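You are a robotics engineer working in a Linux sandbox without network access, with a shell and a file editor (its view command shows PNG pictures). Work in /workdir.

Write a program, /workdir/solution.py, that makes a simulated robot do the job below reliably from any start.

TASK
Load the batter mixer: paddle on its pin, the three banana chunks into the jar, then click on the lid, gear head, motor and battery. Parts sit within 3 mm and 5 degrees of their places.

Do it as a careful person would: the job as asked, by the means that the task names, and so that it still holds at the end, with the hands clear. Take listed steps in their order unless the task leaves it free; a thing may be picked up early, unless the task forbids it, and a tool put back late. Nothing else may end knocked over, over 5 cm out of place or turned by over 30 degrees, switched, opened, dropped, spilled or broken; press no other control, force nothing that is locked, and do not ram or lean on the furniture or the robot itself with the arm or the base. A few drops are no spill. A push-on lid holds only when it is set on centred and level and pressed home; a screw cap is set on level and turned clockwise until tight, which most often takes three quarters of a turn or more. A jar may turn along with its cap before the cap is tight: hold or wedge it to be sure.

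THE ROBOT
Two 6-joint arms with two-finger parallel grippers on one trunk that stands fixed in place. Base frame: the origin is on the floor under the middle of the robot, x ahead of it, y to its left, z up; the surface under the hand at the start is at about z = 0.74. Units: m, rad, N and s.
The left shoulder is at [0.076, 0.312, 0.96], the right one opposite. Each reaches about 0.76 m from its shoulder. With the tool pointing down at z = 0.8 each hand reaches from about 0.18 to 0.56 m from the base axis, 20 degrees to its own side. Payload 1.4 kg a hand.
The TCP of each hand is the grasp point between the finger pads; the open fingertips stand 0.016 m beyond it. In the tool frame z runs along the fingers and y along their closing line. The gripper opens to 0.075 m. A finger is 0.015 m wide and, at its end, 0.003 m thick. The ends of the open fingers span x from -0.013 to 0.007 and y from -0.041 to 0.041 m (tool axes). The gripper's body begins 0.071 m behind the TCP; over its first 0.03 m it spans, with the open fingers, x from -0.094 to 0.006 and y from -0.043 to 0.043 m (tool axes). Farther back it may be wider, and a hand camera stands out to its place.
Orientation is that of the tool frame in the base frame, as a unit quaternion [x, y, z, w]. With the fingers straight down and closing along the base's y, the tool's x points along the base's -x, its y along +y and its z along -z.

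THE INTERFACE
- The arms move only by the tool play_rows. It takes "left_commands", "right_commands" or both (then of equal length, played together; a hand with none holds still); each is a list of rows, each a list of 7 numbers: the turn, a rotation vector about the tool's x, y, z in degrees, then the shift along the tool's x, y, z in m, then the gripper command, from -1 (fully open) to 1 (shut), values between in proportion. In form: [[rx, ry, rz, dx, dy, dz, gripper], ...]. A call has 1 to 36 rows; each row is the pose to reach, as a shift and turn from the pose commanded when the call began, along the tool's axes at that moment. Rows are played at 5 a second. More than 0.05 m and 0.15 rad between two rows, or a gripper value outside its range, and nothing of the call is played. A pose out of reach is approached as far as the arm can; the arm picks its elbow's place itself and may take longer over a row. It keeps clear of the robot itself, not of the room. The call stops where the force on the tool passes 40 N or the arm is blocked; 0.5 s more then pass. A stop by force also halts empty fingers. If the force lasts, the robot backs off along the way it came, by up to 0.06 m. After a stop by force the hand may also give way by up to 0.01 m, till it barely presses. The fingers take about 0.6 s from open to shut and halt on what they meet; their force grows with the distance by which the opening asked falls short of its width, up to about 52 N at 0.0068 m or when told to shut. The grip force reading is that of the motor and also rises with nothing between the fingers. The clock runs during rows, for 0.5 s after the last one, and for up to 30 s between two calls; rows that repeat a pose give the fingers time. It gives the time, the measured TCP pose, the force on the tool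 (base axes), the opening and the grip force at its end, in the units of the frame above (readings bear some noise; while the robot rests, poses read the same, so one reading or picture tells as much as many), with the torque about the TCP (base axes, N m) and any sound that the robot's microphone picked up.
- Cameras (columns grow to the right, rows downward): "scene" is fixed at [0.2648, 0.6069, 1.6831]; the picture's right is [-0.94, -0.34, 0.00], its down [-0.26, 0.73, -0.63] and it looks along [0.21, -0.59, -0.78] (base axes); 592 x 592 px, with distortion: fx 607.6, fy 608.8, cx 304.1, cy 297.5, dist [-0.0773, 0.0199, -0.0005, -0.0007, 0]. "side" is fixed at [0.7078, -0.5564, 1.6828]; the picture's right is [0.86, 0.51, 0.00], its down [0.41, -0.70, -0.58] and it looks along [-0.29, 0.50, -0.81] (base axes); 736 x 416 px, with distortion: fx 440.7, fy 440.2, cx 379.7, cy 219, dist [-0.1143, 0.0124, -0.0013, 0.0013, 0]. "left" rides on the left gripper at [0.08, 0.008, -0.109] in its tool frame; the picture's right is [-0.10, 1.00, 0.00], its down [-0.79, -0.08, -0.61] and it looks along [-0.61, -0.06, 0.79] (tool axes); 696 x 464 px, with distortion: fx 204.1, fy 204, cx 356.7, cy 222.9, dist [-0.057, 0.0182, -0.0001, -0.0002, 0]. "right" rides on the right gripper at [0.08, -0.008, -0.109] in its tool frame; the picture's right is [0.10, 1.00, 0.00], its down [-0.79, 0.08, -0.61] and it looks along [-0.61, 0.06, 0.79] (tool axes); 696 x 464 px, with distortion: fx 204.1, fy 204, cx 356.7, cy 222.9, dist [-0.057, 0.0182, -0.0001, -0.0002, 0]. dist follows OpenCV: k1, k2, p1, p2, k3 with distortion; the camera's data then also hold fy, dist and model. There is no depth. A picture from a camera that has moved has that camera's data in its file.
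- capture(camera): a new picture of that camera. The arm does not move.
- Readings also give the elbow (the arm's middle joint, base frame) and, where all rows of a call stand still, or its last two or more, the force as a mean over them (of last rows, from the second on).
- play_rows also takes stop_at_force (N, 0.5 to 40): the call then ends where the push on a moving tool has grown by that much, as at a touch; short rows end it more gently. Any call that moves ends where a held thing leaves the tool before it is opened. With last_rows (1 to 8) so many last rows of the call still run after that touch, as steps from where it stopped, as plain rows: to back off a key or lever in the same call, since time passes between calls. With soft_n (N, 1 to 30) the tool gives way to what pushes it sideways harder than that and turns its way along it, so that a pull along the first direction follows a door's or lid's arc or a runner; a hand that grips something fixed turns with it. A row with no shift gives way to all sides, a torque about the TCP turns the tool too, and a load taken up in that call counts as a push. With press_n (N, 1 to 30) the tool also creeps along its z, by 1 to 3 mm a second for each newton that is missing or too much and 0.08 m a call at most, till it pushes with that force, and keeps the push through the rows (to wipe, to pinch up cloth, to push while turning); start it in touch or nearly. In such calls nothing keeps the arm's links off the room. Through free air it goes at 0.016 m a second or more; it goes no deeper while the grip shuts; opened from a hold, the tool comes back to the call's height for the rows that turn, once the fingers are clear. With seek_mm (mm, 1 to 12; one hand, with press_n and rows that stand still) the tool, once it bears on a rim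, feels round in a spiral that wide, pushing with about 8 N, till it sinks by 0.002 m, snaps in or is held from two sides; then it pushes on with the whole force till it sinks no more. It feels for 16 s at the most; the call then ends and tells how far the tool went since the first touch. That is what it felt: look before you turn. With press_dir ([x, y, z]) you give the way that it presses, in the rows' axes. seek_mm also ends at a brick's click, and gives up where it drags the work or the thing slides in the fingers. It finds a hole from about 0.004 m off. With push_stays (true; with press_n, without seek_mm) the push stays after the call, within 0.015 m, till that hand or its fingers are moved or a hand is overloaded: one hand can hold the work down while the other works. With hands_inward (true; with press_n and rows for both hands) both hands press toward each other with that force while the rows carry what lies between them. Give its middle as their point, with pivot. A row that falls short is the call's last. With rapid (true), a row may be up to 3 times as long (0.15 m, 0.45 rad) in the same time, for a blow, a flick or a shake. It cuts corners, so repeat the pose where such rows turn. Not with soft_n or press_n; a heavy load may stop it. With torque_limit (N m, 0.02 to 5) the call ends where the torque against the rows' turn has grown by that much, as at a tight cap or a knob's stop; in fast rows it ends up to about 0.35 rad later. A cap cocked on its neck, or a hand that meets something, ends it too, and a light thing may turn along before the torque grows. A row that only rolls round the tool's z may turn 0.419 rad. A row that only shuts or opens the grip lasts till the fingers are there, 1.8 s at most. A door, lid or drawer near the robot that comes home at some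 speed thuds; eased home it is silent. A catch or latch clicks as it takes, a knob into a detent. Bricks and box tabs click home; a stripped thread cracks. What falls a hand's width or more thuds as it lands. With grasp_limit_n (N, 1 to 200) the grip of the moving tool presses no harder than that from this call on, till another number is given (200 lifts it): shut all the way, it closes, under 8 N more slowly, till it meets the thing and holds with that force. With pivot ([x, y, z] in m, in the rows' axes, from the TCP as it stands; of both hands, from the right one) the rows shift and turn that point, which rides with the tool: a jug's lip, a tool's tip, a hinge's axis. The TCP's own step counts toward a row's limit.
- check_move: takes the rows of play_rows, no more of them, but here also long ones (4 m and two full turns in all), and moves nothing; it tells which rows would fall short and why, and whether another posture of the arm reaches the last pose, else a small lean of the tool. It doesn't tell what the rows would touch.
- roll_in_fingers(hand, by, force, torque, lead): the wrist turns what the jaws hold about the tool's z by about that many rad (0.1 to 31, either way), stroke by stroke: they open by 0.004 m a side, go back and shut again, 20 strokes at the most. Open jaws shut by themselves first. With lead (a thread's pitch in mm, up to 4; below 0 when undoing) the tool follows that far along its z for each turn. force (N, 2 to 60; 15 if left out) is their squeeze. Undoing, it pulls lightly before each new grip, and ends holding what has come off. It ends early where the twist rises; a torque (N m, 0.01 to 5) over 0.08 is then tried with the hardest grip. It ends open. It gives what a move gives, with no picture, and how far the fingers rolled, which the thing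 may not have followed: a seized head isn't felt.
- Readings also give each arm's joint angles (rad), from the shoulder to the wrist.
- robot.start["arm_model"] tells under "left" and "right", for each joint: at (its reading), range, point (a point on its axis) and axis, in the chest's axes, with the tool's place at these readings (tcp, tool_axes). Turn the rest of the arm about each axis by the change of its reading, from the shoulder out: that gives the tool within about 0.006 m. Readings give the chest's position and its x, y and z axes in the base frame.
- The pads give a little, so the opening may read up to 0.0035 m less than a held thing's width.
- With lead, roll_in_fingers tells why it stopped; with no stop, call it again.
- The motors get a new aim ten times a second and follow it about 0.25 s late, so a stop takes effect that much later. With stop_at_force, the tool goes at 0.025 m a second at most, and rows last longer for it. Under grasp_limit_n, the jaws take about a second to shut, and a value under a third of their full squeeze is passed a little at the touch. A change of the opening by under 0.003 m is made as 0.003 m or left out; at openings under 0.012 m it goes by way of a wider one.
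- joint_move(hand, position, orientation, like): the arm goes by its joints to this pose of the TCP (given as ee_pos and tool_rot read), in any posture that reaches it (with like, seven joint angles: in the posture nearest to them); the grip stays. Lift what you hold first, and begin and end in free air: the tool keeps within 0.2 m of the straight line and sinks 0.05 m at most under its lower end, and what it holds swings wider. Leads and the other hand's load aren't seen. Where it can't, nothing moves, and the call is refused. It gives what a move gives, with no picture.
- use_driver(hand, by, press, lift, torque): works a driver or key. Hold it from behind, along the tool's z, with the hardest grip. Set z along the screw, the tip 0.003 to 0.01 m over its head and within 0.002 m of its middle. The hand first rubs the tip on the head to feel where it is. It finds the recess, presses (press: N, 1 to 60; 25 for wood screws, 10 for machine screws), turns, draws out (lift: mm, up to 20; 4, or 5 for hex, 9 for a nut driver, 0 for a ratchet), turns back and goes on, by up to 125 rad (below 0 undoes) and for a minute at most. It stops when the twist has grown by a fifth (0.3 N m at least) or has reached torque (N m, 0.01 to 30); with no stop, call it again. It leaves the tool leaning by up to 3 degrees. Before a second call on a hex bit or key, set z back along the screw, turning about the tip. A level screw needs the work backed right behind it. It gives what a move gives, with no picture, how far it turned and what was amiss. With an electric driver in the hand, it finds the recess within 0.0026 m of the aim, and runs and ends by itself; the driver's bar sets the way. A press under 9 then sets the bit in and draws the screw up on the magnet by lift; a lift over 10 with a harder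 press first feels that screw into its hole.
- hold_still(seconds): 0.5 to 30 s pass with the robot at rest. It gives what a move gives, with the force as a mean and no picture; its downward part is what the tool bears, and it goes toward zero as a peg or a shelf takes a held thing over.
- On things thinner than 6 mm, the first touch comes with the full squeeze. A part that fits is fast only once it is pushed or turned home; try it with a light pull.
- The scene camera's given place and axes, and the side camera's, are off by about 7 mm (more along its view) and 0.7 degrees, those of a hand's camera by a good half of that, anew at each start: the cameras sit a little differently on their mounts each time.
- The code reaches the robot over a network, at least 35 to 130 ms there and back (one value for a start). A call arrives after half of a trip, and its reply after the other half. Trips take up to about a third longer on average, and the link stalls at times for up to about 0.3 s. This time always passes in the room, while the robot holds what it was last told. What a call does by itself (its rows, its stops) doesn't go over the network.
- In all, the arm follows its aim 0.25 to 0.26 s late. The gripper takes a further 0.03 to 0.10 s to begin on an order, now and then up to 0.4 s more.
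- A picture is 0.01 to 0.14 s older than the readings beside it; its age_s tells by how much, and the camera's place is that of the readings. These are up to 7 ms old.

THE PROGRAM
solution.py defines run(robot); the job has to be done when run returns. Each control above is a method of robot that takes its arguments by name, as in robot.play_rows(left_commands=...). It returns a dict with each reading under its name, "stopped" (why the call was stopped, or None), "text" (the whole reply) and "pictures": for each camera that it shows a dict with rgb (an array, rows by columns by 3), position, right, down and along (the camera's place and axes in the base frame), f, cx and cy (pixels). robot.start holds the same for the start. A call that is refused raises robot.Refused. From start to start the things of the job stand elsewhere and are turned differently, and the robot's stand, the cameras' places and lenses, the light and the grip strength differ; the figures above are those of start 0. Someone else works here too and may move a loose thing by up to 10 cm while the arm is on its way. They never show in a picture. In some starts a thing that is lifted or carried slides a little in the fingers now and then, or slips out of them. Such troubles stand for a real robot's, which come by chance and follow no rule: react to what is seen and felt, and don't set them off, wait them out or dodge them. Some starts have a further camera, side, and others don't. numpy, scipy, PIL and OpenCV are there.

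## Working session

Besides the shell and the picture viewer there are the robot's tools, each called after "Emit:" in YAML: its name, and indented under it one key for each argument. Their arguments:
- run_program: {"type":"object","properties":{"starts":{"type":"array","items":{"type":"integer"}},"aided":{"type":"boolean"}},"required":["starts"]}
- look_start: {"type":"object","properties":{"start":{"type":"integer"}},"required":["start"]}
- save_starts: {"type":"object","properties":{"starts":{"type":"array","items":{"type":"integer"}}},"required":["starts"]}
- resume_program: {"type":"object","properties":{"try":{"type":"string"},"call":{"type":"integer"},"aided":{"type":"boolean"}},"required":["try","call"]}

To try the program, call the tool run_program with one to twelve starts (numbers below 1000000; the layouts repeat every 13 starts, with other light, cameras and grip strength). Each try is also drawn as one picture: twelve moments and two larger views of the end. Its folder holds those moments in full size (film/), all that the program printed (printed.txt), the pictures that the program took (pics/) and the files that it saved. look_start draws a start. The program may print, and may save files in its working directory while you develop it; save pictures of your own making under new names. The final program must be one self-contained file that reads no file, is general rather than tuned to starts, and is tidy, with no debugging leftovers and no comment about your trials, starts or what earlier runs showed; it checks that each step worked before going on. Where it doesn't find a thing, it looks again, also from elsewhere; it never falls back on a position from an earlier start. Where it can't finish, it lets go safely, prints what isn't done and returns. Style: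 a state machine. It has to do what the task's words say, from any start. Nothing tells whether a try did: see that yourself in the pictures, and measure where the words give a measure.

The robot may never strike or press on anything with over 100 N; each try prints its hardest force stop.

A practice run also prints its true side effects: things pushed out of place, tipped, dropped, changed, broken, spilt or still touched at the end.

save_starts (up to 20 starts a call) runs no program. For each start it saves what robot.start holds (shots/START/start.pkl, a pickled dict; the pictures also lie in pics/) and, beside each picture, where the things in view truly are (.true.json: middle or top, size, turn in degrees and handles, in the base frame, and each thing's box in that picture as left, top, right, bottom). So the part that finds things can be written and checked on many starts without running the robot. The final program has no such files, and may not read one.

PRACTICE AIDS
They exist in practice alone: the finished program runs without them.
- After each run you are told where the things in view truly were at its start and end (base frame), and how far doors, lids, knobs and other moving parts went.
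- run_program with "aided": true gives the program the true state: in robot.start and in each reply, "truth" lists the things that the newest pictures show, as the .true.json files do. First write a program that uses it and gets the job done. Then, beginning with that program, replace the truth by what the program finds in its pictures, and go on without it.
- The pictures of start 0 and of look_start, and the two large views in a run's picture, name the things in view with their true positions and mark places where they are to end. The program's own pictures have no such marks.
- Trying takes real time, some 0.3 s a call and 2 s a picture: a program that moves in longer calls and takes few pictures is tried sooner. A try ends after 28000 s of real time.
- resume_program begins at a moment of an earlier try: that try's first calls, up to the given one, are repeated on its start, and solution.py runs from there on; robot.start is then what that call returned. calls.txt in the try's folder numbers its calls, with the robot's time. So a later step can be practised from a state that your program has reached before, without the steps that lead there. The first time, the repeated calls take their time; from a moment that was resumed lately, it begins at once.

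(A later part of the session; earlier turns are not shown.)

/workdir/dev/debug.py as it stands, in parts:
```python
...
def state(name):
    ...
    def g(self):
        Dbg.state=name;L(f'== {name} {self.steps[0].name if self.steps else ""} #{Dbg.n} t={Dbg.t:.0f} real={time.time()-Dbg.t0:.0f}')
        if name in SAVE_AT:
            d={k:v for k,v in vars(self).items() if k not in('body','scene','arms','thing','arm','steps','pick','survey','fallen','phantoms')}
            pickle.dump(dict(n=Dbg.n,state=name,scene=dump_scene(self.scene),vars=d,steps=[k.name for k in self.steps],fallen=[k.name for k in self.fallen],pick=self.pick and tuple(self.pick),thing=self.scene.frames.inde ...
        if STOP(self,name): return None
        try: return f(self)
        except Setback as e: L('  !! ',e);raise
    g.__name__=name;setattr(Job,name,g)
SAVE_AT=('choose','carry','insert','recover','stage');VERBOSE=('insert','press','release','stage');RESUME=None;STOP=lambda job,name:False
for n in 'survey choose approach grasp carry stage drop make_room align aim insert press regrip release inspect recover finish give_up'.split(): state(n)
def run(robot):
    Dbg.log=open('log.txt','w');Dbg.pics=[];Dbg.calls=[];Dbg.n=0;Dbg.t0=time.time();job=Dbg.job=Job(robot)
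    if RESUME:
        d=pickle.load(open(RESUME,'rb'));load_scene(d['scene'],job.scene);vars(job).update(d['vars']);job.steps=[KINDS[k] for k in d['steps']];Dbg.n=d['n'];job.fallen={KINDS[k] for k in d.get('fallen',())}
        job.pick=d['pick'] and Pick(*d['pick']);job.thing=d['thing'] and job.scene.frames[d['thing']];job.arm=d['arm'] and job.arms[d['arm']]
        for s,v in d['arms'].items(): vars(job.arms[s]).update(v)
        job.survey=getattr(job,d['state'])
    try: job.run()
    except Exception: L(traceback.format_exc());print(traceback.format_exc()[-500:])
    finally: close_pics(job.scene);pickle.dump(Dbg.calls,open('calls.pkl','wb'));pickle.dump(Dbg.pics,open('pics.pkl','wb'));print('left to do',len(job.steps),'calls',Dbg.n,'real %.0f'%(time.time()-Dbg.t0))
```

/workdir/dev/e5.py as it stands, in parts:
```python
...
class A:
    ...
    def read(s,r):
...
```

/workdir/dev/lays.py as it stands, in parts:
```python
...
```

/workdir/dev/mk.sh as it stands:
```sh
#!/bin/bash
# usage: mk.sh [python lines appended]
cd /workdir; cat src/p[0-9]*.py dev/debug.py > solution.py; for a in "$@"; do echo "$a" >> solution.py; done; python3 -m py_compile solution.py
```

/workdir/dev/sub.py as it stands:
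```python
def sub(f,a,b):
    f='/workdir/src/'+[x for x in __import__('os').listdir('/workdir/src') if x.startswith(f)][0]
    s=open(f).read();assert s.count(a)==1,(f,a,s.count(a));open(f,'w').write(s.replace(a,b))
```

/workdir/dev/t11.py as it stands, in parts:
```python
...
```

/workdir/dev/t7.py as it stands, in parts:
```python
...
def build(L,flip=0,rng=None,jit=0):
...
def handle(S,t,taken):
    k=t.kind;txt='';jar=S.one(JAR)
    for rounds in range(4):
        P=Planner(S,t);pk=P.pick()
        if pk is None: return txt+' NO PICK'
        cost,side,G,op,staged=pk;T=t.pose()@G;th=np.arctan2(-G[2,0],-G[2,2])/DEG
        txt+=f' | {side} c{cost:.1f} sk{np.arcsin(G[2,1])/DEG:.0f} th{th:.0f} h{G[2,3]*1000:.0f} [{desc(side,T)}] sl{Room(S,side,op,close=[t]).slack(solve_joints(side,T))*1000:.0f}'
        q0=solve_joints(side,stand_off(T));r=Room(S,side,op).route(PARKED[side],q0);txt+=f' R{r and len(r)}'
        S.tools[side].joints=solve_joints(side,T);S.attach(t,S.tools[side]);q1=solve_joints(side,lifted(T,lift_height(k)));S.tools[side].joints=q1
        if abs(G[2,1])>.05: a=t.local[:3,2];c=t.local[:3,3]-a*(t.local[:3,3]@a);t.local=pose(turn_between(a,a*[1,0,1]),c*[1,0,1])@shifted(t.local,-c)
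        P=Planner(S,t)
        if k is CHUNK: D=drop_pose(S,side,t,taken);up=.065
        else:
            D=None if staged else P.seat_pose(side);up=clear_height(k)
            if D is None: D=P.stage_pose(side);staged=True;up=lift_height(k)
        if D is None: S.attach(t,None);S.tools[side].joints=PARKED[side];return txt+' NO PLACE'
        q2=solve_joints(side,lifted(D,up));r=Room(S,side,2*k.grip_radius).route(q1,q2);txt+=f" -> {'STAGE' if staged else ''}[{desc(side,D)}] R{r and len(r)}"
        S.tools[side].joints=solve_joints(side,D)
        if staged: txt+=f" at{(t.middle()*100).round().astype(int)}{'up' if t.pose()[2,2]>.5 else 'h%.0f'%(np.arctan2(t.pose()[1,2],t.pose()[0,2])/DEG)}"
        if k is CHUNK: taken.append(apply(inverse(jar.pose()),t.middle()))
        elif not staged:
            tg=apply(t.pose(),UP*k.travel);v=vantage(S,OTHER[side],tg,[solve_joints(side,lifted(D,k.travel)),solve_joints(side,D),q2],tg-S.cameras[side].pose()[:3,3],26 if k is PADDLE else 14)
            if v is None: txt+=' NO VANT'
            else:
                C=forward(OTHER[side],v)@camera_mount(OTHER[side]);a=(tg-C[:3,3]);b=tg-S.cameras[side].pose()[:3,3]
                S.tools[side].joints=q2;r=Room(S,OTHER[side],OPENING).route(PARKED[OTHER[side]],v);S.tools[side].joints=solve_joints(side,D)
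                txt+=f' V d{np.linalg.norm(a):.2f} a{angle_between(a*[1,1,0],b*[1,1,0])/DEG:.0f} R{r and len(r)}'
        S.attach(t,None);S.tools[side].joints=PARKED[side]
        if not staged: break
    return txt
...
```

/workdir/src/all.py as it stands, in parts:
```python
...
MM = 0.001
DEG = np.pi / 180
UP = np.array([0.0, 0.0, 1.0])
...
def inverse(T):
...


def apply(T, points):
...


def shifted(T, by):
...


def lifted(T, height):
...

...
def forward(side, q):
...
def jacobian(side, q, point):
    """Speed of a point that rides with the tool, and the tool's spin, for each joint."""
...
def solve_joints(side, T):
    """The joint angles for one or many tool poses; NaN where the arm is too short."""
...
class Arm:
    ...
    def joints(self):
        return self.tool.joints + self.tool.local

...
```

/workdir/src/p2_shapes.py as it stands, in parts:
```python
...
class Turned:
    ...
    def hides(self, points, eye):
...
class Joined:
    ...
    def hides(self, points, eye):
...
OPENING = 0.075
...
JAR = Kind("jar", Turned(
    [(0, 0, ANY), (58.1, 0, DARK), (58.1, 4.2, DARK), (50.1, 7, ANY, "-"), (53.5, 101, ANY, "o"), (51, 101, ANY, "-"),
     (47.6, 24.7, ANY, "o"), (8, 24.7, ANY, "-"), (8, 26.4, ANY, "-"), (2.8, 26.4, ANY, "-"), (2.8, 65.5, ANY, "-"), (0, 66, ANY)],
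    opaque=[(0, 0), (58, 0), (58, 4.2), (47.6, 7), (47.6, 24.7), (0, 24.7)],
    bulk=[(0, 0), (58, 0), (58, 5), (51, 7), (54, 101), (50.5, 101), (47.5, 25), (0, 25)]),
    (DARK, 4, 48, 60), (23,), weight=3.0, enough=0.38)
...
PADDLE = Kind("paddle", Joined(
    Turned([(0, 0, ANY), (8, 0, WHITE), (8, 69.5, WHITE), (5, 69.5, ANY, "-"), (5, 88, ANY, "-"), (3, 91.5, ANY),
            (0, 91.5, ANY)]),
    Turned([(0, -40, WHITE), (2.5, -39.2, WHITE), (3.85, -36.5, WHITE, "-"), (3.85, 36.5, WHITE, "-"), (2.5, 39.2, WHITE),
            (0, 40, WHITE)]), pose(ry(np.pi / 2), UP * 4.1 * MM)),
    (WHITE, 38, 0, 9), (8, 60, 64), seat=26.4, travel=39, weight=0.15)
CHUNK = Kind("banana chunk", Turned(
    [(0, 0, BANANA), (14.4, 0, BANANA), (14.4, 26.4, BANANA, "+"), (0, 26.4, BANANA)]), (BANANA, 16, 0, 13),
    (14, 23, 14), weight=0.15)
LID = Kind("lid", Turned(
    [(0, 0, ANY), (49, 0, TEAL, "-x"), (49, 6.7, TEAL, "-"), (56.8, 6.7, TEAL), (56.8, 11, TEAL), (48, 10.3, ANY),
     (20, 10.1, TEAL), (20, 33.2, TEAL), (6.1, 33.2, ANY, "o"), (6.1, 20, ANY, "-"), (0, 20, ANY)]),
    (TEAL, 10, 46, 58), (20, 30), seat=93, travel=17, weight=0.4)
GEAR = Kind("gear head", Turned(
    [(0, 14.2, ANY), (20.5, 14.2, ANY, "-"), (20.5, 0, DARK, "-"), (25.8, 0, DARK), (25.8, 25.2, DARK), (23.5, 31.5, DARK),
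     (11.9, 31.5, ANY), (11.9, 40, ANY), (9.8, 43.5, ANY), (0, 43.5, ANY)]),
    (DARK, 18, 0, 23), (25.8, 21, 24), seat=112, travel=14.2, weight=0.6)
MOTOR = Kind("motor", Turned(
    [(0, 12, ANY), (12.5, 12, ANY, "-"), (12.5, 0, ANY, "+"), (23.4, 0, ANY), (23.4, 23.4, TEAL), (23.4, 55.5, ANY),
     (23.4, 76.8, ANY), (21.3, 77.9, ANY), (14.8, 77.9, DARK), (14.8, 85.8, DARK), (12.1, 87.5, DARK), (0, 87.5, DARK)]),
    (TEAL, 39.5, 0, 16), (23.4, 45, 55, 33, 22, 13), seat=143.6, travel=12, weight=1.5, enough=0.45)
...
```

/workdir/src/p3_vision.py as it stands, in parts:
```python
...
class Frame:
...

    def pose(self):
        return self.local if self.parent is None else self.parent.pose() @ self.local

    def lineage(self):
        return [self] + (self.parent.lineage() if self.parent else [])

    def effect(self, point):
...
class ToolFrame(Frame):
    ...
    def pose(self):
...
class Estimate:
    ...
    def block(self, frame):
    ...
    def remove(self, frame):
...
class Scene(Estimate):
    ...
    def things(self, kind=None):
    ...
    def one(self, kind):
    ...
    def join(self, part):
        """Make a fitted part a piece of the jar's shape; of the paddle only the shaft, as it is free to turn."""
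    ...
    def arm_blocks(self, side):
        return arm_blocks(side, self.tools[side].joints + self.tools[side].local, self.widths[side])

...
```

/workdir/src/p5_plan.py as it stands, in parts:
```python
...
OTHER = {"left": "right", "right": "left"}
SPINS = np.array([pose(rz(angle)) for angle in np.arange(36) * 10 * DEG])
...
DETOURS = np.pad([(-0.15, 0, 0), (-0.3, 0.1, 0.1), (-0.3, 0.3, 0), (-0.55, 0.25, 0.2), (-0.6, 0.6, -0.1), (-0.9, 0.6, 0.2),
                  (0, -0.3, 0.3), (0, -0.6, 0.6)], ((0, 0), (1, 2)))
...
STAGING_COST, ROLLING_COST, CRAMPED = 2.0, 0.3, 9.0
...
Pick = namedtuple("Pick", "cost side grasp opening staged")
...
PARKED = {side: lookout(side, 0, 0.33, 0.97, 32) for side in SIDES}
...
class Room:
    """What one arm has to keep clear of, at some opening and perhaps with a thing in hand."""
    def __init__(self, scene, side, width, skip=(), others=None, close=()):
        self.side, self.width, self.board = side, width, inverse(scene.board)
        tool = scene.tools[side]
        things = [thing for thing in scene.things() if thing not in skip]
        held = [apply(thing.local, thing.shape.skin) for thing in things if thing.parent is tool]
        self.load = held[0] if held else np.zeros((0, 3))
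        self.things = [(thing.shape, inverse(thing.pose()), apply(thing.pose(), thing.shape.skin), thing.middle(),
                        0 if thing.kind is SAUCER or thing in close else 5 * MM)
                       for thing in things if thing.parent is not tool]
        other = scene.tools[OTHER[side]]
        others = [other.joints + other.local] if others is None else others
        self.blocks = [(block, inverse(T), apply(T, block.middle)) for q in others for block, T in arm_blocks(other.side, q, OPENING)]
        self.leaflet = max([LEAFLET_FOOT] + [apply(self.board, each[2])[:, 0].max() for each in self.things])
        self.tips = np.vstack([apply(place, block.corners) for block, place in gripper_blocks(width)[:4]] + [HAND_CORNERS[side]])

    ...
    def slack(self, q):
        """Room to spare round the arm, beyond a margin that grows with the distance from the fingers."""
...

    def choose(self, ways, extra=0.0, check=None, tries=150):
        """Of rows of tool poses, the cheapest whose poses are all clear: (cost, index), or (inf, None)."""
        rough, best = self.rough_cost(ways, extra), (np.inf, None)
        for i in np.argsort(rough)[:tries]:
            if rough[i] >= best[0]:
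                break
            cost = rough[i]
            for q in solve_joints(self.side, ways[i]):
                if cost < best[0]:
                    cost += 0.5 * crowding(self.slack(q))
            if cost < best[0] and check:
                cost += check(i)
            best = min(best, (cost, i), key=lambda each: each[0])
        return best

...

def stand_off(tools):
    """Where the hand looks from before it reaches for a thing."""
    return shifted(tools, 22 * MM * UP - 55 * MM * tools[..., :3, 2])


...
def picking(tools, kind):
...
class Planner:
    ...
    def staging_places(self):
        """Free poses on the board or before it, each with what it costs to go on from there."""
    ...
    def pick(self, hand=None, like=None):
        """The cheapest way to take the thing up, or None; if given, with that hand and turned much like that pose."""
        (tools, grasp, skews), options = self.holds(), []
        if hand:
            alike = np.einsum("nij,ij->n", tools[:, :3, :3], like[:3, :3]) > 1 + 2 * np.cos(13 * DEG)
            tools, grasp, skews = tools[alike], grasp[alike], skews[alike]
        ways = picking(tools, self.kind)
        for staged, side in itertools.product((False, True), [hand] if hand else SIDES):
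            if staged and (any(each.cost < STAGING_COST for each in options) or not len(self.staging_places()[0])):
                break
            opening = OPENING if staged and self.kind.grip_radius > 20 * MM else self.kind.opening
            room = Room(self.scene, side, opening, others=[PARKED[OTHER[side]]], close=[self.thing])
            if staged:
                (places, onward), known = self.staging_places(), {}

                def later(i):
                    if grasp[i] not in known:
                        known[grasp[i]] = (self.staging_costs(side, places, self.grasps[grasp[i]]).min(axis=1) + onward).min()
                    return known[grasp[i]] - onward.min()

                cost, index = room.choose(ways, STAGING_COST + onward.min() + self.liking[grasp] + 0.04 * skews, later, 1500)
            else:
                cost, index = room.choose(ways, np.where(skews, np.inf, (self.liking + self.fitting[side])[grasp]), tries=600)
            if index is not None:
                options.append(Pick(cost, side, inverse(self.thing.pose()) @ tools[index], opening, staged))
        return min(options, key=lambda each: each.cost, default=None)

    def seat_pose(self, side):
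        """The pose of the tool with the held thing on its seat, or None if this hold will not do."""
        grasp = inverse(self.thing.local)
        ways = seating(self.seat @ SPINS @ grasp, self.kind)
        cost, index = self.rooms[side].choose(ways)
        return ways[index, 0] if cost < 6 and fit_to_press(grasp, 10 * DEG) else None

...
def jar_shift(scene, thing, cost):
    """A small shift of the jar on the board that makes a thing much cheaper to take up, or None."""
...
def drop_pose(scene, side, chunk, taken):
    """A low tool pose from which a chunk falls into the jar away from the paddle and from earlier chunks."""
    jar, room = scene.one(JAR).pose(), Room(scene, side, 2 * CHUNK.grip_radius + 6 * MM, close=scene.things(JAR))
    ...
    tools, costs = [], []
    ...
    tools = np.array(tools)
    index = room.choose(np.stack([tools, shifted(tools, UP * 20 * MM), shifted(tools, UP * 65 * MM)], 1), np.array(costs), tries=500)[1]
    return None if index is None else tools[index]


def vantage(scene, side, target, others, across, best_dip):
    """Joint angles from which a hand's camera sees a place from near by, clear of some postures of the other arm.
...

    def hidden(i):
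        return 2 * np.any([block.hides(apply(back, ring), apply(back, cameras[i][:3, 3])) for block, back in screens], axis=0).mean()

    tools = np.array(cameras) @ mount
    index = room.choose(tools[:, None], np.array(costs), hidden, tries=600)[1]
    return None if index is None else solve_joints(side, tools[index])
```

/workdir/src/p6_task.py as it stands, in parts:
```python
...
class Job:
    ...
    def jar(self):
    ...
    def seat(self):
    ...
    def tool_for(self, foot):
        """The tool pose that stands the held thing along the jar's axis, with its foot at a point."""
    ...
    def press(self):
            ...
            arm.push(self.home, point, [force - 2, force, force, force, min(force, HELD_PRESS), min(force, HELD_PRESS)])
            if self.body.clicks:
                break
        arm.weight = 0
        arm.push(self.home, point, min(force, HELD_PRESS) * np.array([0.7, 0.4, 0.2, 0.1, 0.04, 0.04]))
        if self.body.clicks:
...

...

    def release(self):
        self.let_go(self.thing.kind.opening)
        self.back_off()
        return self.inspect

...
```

```bash
cd /workdir/dev; python3 - <<'E'
from sub import sub
sub('p6','''        if self.body.clicks:
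            self.handle = self.pick._replace(grasp=pose(p=UP * thing.kind.seat) @ self.pick.grasp)
''','')
sub('p6','''    def release(self):
''','''    def release(self):
        if self.body.clicks:
            self.handle = self.pick._replace(grasp=inverse(self.jar.pose()) @ self.tool_for(self.seat()[:3, 3]))
''')
s=open('debug.py').read().replace("if k not in('body','scene','arms','thing','arm','steps','pick','survey','fallen','phantoms')}","if k not in('body','scene','arms','thing','arm','steps','pick','survey','fallen','phantoms','handle')}").replace("pick=self.pick and tuple(self.pick),","pick=self.pick and tuple(self.pick),handle=self.handle and tuple(self.handle),").replace("job.pick=d['pick'] and Pick(*d['pick']);","job.pick=d['pick'] and Pick(*d['pick']);job.handle=d.get('handle') and Pick(*d['handle']);").replace("VERBOSE=('insert','press','release','stage')","VERBOSE=('insert','press','release','stage','make_room','regrip')");open('debug.py','w').write(s)
E
cat > t13.py <<'E'
from t11 import *
def job(L):
    S=build(L%13,0,np.random.default_rng(L) if L>=26 else None)
    for t in S.things(CHUNK): S.remove(t)
    for k in (PADDLE,LID,GEAR): S.join(S.one(k))
    t=S.one(MOTOR);t0=time.time();d=jar_shift(S,t,CRAMPED)
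    if d is None: return f'{L} none'
    S.one(JAR).local=shifted(S.one(JAR).local,d)
    return f'{L} {d*1000} {time.time()-t0:.0f}s'+handle(S,t,[])
if __name__=='__main__':
    with Pool(2) as p:
        for o in p.imap(job,[6,32,45,58,71,84]): print(o)
E
OMP_NUM_THREADS=1 python3 t13.py | cut -c1-260; cd ..; dev/mk.sh
```

```text
6 [-30.31  22.92   0.  ] 23s | right c6.6 sk-10 th143 h37 [t56 s30 e47 y3 r14] sl0 R1 -> STAGE[t54 s55 e85 y-10 r5] RNone at[38 22 76]h60 | left c0.3 sk-0 th60 h45 [t30 s-4 e97 y-25 r52] sl5 R1 -> [t60 s28 e118 y5 r3] R3 V d0.22 a85 R1
32 [-30.51  22.65   0.  ] 19s | right c6.9 sk-10 th143 h37 [t56 s30 e41 y3 r14] sl0 R1 -> STAGE[t54 s55 e81 y-10 r5] RNone at[39 23 76]h60 | left c0.3 sk-0 th60 h45 [t30 s-5 e94 y-24 r51] sl5 R1 -> [t60 s27 e117 y4 r2] R3 V d0.22 a85 R1
45 [-30.46  22.72   0.  ] 25s | right c6.1 sk-10 th138 h37 [t51 s29 e37 y1 r14] sl5 R1 -> STAGE[t49 s55 e80 y-10 r4] RNone at[38 22 76]h60 | left c0.3 sk-0 th60 h45 [t30 s-4 e98 y-25 r52] sl5 R1 -> [t60 s29 e119 y6 r3] R3 V d0.22 a85 R1
58 [-37.69   4.84   0.  ] 30s | right c6.0 sk-10 th138 h25 [t51 s30 e46 y2 r15] sl5 R1 -> STAGE[t49 s56 e89 y-10 r5] RNone at[36 21 76]h60 | left c0.3 sk0 th60 h45 [t30 s-3 e103 y-25 r53] sl5 R1 -> [t60 s28 e119 y-4 r-2] R3 V d0.22 a95 R1
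71 [ -4.74 -37.7    0.  ] 25s | left c6.7 sk27 th130 h55 [t46 s20 e38 y-6 r8] sl1 R1 -> STAGE[t40 s-14 e147 y9 r13] R3 at[38 39 76]h30 | left c0.2 sk0 th70 h45 [t20 s-19 e79 y-4 r10] sl4 R1 -> [t70 s30 e116 y-2 r-1] R3 V d0.22 a96 R1
84 [-15.81  34.56   0.  ] 26s | right c5.6 sk-0 th140 h51 [t53 s29 e40 y3 r28] sl0 R1 -> STAGE[t50 s55 e105 y-4 r-3] R3 at[36 14 76]h60 | left c0.4 sk-0 th60 h45 [t30 s9 e106 y-28 r66] sl5 R1 -> [t60 s26 e120 y4 r2] R3 V d0.22 a85 R1
```

```bash
cd /workdir/dev; cat > t14.py <<'E'
from t11 import *
S=build(6)
for t in S.things(CHUNK): S.remove(t)
for k in (PADDLE,LID,GEAR): S.join(S.one(k))
t=S.one(MOTOR);S.one(JAR).local=shifted(S.one(JAR).local,np.array([-.0303,.023,0]))
_route=Room.route
def route(self,a,b):
    t0=time.time();r=_route(self,a,b)
    if r is None:
        print('fail %.1fs'%(time.time()-t0),a/DEG,b/DEG,self.slack(a),self.slack(b))
        for q in (a,b): print([[round(self.slack(q+d*k)*1000) for k in (.25,.5,1)] for d in DETOURS])
        T=forward(self.side,b);print([round(self.slack(solve_joints(self.side,lifted(T,h)))*1000) for h in (0,.02,.04,.06,.1)])
    return r
Room.route=route
print(handle(S,t,[]))
E
OMP_NUM_THREADS=1 python3 t14.py
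```

```text
fail 0.4s [29.67 70.89 46.04  7.52 93.08 14.26] [ 55.18  52.41  85.1  -10.78  80.07   5.27] 0.014550995047536108 0.015074610626204549
[[19, 16, 13], [19, 17, 40], [21, 21, 25], [17, 39, 40], [20, 21, 40], [19, 40, 40], [19, 17, 14], [17, 14, 38]]
[[5, -5, -18], [5, -4, -8], [17, 16, 26], [1, 4, 9], [13, 22, 34], [7, 24, 40], [2, -9, -30], [-9, -30, -36]]
[15, 7, -2, -10, -18]
 | right c6.6 sk-10 th143 h37 [t56 s30 e47 y3 r14] sl0 R1 -> STAGE[t54 s55 e85 y-10 r5] RNone at[38 22 76]h60 | left c0.3 sk-0 th60 h45 [t30 s-4 e97 y-25 r52] sl5 R1 -> [t60 s28 e119 y5 r3] R3 V d0.22 a85 R1
```

```bash
cd /workdir/dev; python3 - <<'E'
from sub import sub
sub('p5','''    def route(self, start, goal):
        """Joint waypoints to a goal that keep clear of everything, or None."""
        ends = [(forward(self.side, q)[:3, 3], min(self.slack(q), 20 * MM) - 2 * MM) for q in (start, goal)]
''','''    def route(self, start, goal):
        """Joint waypoints to a goal that keep clear of everything, or None."""
        return self.route_with(18 * MM, start, goal) or self.route_with(8 * MM, start, goal)

    def route_with(self, berth, start, goal):
        ends = [(forward(self.side, q)[:3, 3], min(self.slack(q), berth) - 2 * MM) for q in (start, goal)]
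''')
sub('p5','min(18 * MM, *(slack','min(berth, *(slack')
sub('p5','''        ways = picking(lifted(places, rise[:, None]) @ inverse(self.thing.local), self.kind)
''','''        tools = lifted(places, rise[:, None]) @ inverse(self.thing.local)
        ways = np.concatenate([picking(tools, self.kind), lifted(tools, 80 * MM)[:, None]], axis=1)
''')
E
OMP_NUM_THREADS=1 python3 t13.py | cut -c1-200;  OMP_NUM_THREADS=1 python3 t7.py "range(13)" mot | cut -c1-220; cd ..; dev/mk.sh
```

```text
6 [-30.31  22.92   0.  ] 23s | right c6.6 sk-10 th143 h37 [t56 s30 e47 y3 r14] sl0 R1 -> STAGE[t54 s61 e86 y7 r-7] R3 at[38 22 76]h60 | left c0.3 sk-0 th60 h45 [t30 s-4 e97 y-25 r52] sl5 R1 -> [t60 s2
32 [-30.51  22.65   0.  ] 18s | right c6.9 sk-10 th143 h37 [t56 s30 e41 y3 r14] sl0 R1 -> STAGE[t53 s18 e145 y-32 r-28] R3 at[ 39 -11  76]h60 | right c0.2 sk-0 th75 h45 [t15 s36 e71 y6 r-24] sl5 R1 ->
45 [-30.46  22.72   0.  ] 24s | right c6.1 sk-10 th138 h37 [t51 s29 e37 y1 r14] sl5 R1 -> STAGE[t48 s19 e145 y-29 r-30] R3 at[ 38 -12  76]h60 | right c0.2 sk0 th75 h45 [t15 s35 e77 y6 r-24] sl5 R1 -> 
58 [-37.69   4.84   0.  ] 28s | right c6.0 sk-10 th138 h25 [t51 s30 e46 y2 r15] sl5 R1 -> STAGE[t49 s56 e89 y-10 r5] RNone at[36 21 76]h60 | left c0.3 sk0 th60 h45 [t30 s-3 e103 y-25 r53] sl5 R1 -> [t
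71 [ -4.74 -37.7    0.  ] 22s | left c6.7 sk27 th130 h55 [t46 s20 e38 y-6 r8] sl1 R1 -> STAGE[t40 s-14 e147 y9 r13] R3 at[38 39 76]h30 | left c0.2 sk0 th70 h45 [t20 s-19 e79 y-4 r10] sl4 R1 -> [t70 s3
84 [-15.81  34.56   0.  ] 23s | right c5.6 sk-0 th140 h51 [t53 s29 e40 y3 r28] sl0 R1 -> STAGE[t50 s55 e105 y-4 r-3] R3 at[36 14 76]h60 | left c0.4 sk-0 th60 h45 [t30 s9 e106 y-28 r66] sl5 R1 -> [t60 
L0 motor [ 68 -10] | right c5.0 sk0 th130 h39 [t41 s17 e42 y-1 r14] sl5 R1 -> STAGE[t41 s52 e109 y7 r23] R3 at[37  9 76]h30 | left c0.3 sk-0 th60 h45 [t30 s19 e73 y-22 r45] sl5 R1 -> [t60 s27 e96 y-5 r-3] R3 V d0.22 a85 
L1 motor [ 59 -18] | right c2.8 sk0 th-40 h45 [t50 s21 e81 y41 r47] sl6 R1 -> STAGE[t40 s5 e95 y-27 r37] R3 at[ 33 -18  78]up | left c0.2 sk-0 th45 h45 [t45 s59 e95 y-8 r-8] sl8 R1 -> [t45 s32 e75 y1 r1] R3 V d0.22 a83 R
L2 motor [57 10] | left c2.6 sk-0 th-45 h45 [t45 s16 e87 y-25 r-28] sl5 R1 -> STAGE[t45 s40 e100 y33 r-40] R3 at[33 22 78]up | right c0.2 sk0 th50 h45 [t50 s59 e86 y-16 r-14] sl8 R1 -> [t50 s22 e89 y-1 r-1] R3 V d0.22 a8
L3 motor [53 -7] | right c0.7 sk-0 th60 h45 [t30 s13 e64 y-30 r100] sl5 R1 -> [t60 s42 e81 y-5 r-3] R3 V d0.22 a91 R1 2s
L4 motor [ 62 -18] | right c2.6 sk-0 th-40 h45 [t50 s5 e80 y-32 r-32] sl6 R1 -> STAGE[t40 s45 e92 y27 r-37] R3 at[ 33 -17  78]up | left c0.2 sk0 th50 h45 [t50 s58 e103 y-9 r-8] sl8 R1 -> [t50 s32 e72 y3 r3] R3 V d0.22 a8
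L5 motor [ 61 -13] | right c2.8 sk-0 th-40 h45 [t50 s26 e65 y41 r47] sl6 R1 -> STAGE[t40 s45 e92 y27 r-37] R3 at[ 33 -17  78]up | left c0.2 sk0 th45 h45 [t45 s58 e97 y-8 r-8] sl8 R1 -> [t45 s30 e85 y-4 r-4] R3 V d0.22 a8
L6 motor [66  4] | right c18.2 sk-19 th138 h47 [t57 s25 e35 y-15 r14] sl-4 R1 -> STAGE[t49 s48 e122 y6 r20] R3 at[38  5 76]h30 | left c2.9 sk-0 th75 h16 [t25 s27 e107 y-23 r56] sl-0 R1 -> [t75 s29 e128 y7 r2] R3 V d0.19 
L7 motor [59 -8] | right c4.0 sk10 th-57 h51 [t36 s28 e60 y29 r66] sl4 R1 -> STAGE[t33 s55 e90 y-19 r-31] R3 at[32 14 76]h-90 | left c0.2 sk0 th55 h45 [t35 s48 e88 y22 r-36] sl5 R1 -> [t55 s28 e97 y5 r3] R3 V d0.22 a85 R
L8 motor [ 62 -10] | right c6.8 sk9 th133 h42 [t44 s11 e42 y-35 r-16] sl-1 R3 -> STAGE[t43 s59 e101 y-1 r-0] R3 at[33 16 76]h60 | left c0.4 sk0 th65 h45 [t25 s8 e117 y-23 r66] sl5 R1 -> [t65 s46 e85 y4 r2] R3 V d0.22 a85
L9 motor [ 50 -16] | right c2.4 sk0 th-40 h45 [t50 s15 e126 y-8 r-7] sl6 R1 -> STAGE[t40 s12 e96 y-30 r44] R3 at[ 32 -13  78]up | left c0.1 sk0 th45 h45 [t45 s57 e108 y-9 r-9] sl8 R1 -> [t45 s37 e77 y-0 r-0] R3 V d0.22 a
L10 motor [ 53 -16] | right c2.3 sk0 th-35 h45 [t55 s16 e123 y-0 r-0] sl6 R1 -> STAGE[t35 s7 e87 y-25 r41] R3 at[ 36 -17  78]up | left c0.1 sk-0 th40 h45 [t40 s56 e86 y-9 r-11] sl8 R1 -> [t40 s26 e69 y1 r1] R3 V d0.22 a7
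L11 motor [ 57 -26] | right c2.9 sk0 th-55 h45 [t35 s0 e87 y-21 r-33] sl4 R1 -> STAGE[t35 s50 e105 y-21 r-34] R3 at[32  8 76]h-90 | left c0.2 sk0 th65 h45 [t25 s52 e81 y15 r-36] sl5 R1 -> [t65 s38 e65 y-1 r-1] R3 V d0.22
L12 motor [ 60 -12] | right c4.0 sk0 th95 h44 [t21 s12 e54 y-6 r59] sl1 R1 -> STAGE[t11 s13 e137 y8 r-18] R1 at[ 32 -28  76]h30 | right c0.1 sk-0 th60 h45 [t30 s12 e97 y9 r-15] sl5 R1 -> [t60 s38 e78 y-5 r-3] R3 V d0.22 
```

```bash
cd /workdir/dev; python3 - <<'E'
from sub import sub
sub('p5','''    def route(self, start, goal):''','''    def toll(self, start, T):
        """Nothing if there is a free way from some joint angles to a tool pose, else without end."""
        return 0 if self.route(start, solve_joints(self.side, T)) else np.inf

    def route(self, start, goal):''')
sub('p5','''def stand_off(tools):''','''def access(scene, side, tools):
    """A check of tool poses by their index: whether the arm can get there as things stand now."""
    room, start = Room(scene, side, scene.widths[side]), scene.tools[side].true_joints()
    return lambda i: room.toll(start, tools[i])


def stand_off(tools):''')
sub('p3','''    def pose(self):
        return forward(self.side, self.joints + self.local)

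    def effect(self, point):
        return jacobian(self.side, self.joints + self.local, point)
''','''    def true_joints(self):
        return self.joints + self.local

    def pose(self):
        return forward(self.side, self.true_joints())

    def effect(self, point):
        return jacobian(self.side, self.true_joints(), point)
''')
sub('p3','self.tools[side].joints + self.tools[side].local','self.tools[side].true_joints()')
sub('p4','return self.tool.joints + self.tool.local','return self.tool.true_joints()')
sub('p5','[other.joints + other.local]','[other.true_joints()]')
sub('p5','''        tools = lifted(places, rise[:, None]) @ inverse(self.thing.local)
        ways = np.concatenate([picking(tools, self.kind), lifted(tools, 80 * MM)[:, None]], axis=1)
        index = self.rooms[side].choose(ways, np.repeat(onward, len(SPINS)) + rise / (10 * MM))[1]
''','''        ways = picking(lifted(places, rise[:, None]) @ inverse(self.thing.local), self.kind)
        costs = np.repeat(onward, len(SPINS)) + rise / (10 * MM)
        index = self.rooms[side].choose(ways, costs, access(self.scene, side, ways[:, -1]))[1]
''')
sub('p5','''        cost, index = self.rooms[side].choose(ways)
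''','''        cost, index = self.rooms[side].choose(ways, check=access(self.scene, side, ways[:, -1]))
''')
sub('p5','''    index = room.choose(np.stack([tools, shifted(tools, UP * 20 * MM), shifted(tools, UP * 65 * MM)], 1), np.array(costs), tries=500)[1]
''','''    ways = np.stack([lifted(tools, height * MM) for height in (0, 20, 65)], axis=1)
    index = room.choose(ways, np.array(costs), access(scene, side, ways[:, -1]), 500)[1]
''')
sub('p5','''    def hidden(i):
        return 2 * np.any([block.hides(apply(back, ring), apply(back, cameras[i][:3, 3])) for block, back in screens], axis=0).mean()

    tools = np.array(cameras) @ mount
    index = room.choose(tools[:, None], np.array(costs), hidden, tries=600)[1]
''','''    def hidden(i):
        return np.any([block.hides(apply(back, ring), apply(back, cameras[i][:3, 3])) for block, back in screens], axis=0).mean()

    tools = np.array(cameras) @ mount
    index = room.choose(tools[:, None], np.array(costs), access(scene, side, tools), 600, lambda i: 2 * hidden(i))[1]
''')
sub('p5','''    def choose(self, ways, extra=0.0, check=None, tries=150):
        """Of rows of tool poses, the cheapest whose poses are all clear: (cost, index), or (inf, None)."""
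''','''    def choose(self, ways, extra=0.0, checks=(), tries=150):
        """Of rows of tool poses, the cheapest whose poses are all clear: (cost, index), or (inf, None).

        The checks give further costs for a row's index, and are asked only where it matters.
        """
''')
sub('p5','''            if cost < best[0] and check:
                cost += check(i)
''','''            for check in checks:
                if cost < best[0]:
                    cost += check(i)
''')
sub('p5',"access(scene, side, tools), 600, lambda i: 2 * hidden(i))[1]","[hidden, access(scene, side, tools)], 600)[1]")
sub('p5',"        return np.any([block.hides(apply(back, ring), apply(back, cameras[i][:3, 3])) for block, back in screens], axis=0).mean()",
"""        eye = cameras[i][:3, 3]
        return 2 * np.any([block.hides(apply(back, ring), apply(back, eye)) for block, back in screens], axis=0).mean()""")
sub('p5',"access(scene, side, ways[:, -1]), 500)","[access(scene, side, ways[:, -1])], 500)")
sub('p5',"check=access(self.scene, side, ways[:, -1]))","checks=[access(self.scene, side, ways[:, -1])])")
sub('p5',"costs, access(self.scene, side, ways[:, -1]))[1]","costs, [access(self.scene, side, ways[:, -1])])[1]")
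sub('p5','''            if staged:
                (places, onward), known = self.staging_places(), {}
''','''            checks = [] if hand else [lambda i: room.toll(PARKED[side], ways[i, 2])]
            if staged:
                (places, onward), known = self.staging_places(), {}
''')
sub('p5','''                cost, index = room.choose(ways, STAGING_COST + onward.min() + self.liking[grasp] + 0.04 * skews, later, 1500)
            else:
                cost, index = room.choose(ways, np.where(skews, np.inf, (self.liking + self.fitting[side])[grasp]), tries=600)
''','''                costs = STAGING_COST + onward.min() + self.liking[grasp] + 0.04 * skews
                cost, index = room.choose(ways, costs, [later, *checks], 1500)
            else:
                costs = np.where(skews, np.inf, (self.liking + self.fitting[side])[grasp])
                cost, index = room.choose(ways, costs, checks, 600)
''')
s=open('t7.py').read()
s=s.replace("S.tools[side].joints=q1\n","S.tools[side].joints=q1;S.widths[side]=2*k.grip_radius\n").replace("tg=apply(t.pose(),UP*k.travel);v=vantage(S,OTHER[side],tg,[solve_joints(side,lifted(D,k.travel)),solve_joints(side,D),q2],tg-S.cameras[side].pose()[:3,3],26 if k is PADDLE else 14)","tg=apply(t.pose(),UP*k.travel);S.tools[side].joints=q2;S.widths[OTHER[side]]=OPENING;v=vantage(S,OTHER[side],tg,[solve_joints(side,lifted(D,k.travel)),solve_joints(side,D),q2],tg-S.cameras[side].pose()[:3,3],26 if k is PADDLE else 14)")
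open('t7.py','w').write(s)
E
OMP_NUM_THREADS=1 python3 t13.py | cut -c1-200;  OMP_NUM_THREADS=1 python3 t7.py "range(65,78)" > /tmp/t7.txt;  grep -E "None|NO " /tmp/t7.txt | cut -c1-300; awk '{print $NF}' /tmp/t7.txt | sort -n | tail -3; cd ..; dev/mk.sh
```

```text
6 [-30.31  22.92   0.  ] 24s | right c6.6 sk-10 th143 h37 [t56 s30 e47 y3 r14] sl0 R1 -> STAGE[t54 s55 e85 y-10 r5] R3 at[38 22 76]h60 | left c0.3 sk-0 th60 h45 [t30 s-4 e97 y-25 r52] sl5 R1 -> [t60 s
32 [-30.51  22.65   0.  ] 19s | right c6.9 sk-10 th143 h37 [t56 s30 e41 y3 r14] sl0 R1 -> STAGE[t54 s55 e81 y-10 r5] R3 at[39 23 76]h60 | left c0.3 sk-0 th60 h45 [t30 s-5 e94 y-24 r51] sl5 R1 -> [t60 
45 [-30.46  22.72   0.  ] 26s | right c6.1 sk-10 th138 h37 [t51 s29 e37 y1 r14] sl5 R1 -> STAGE[t49 s55 e80 y-10 r4] R3 at[38 22 76]h60 | left c0.3 sk-0 th60 h45 [t30 s-4 e98 y-25 r52] sl5 R1 -> [t60 
58 [-37.69   4.84   0.  ] 31s | right c6.0 sk-10 th138 h25 [t51 s30 e46 y2 r15] sl5 R1 -> STAGE[t49 s13 e144 y-39 r-31] R1 at[ 36 -13  76]h60 | right c0.2 sk0 th70 h45 [t20 s36 e75 y8 r-22] sl5 R1 -> 
71 [ -4.74 -37.7    0.  ] 27s | left c6.7 sk27 th130 h55 [t46 s20 e38 y-6 r8] sl1 R1 -> STAGE[t40 s-14 e147 y9 r13] R3 at[38 39 76]h30 | left c0.2 sk0 th70 h45 [t20 s-19 e79 y-4 r10] sl4 R1 -> [t70 s3
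84 [-15.81  34.56   0.  ] 30s | right c5.6 sk-0 th140 h51 [t53 s29 e40 y3 r28] sl0 R1 -> STAGE[t50 s55 e105 y-4 r-3] R3 at[36 14 76]h60 | left c0.4 sk-0 th60 h45 [t30 s9 e106 y-28 r66] sl5 R1 -> [t60 
10s
10s
11s
```

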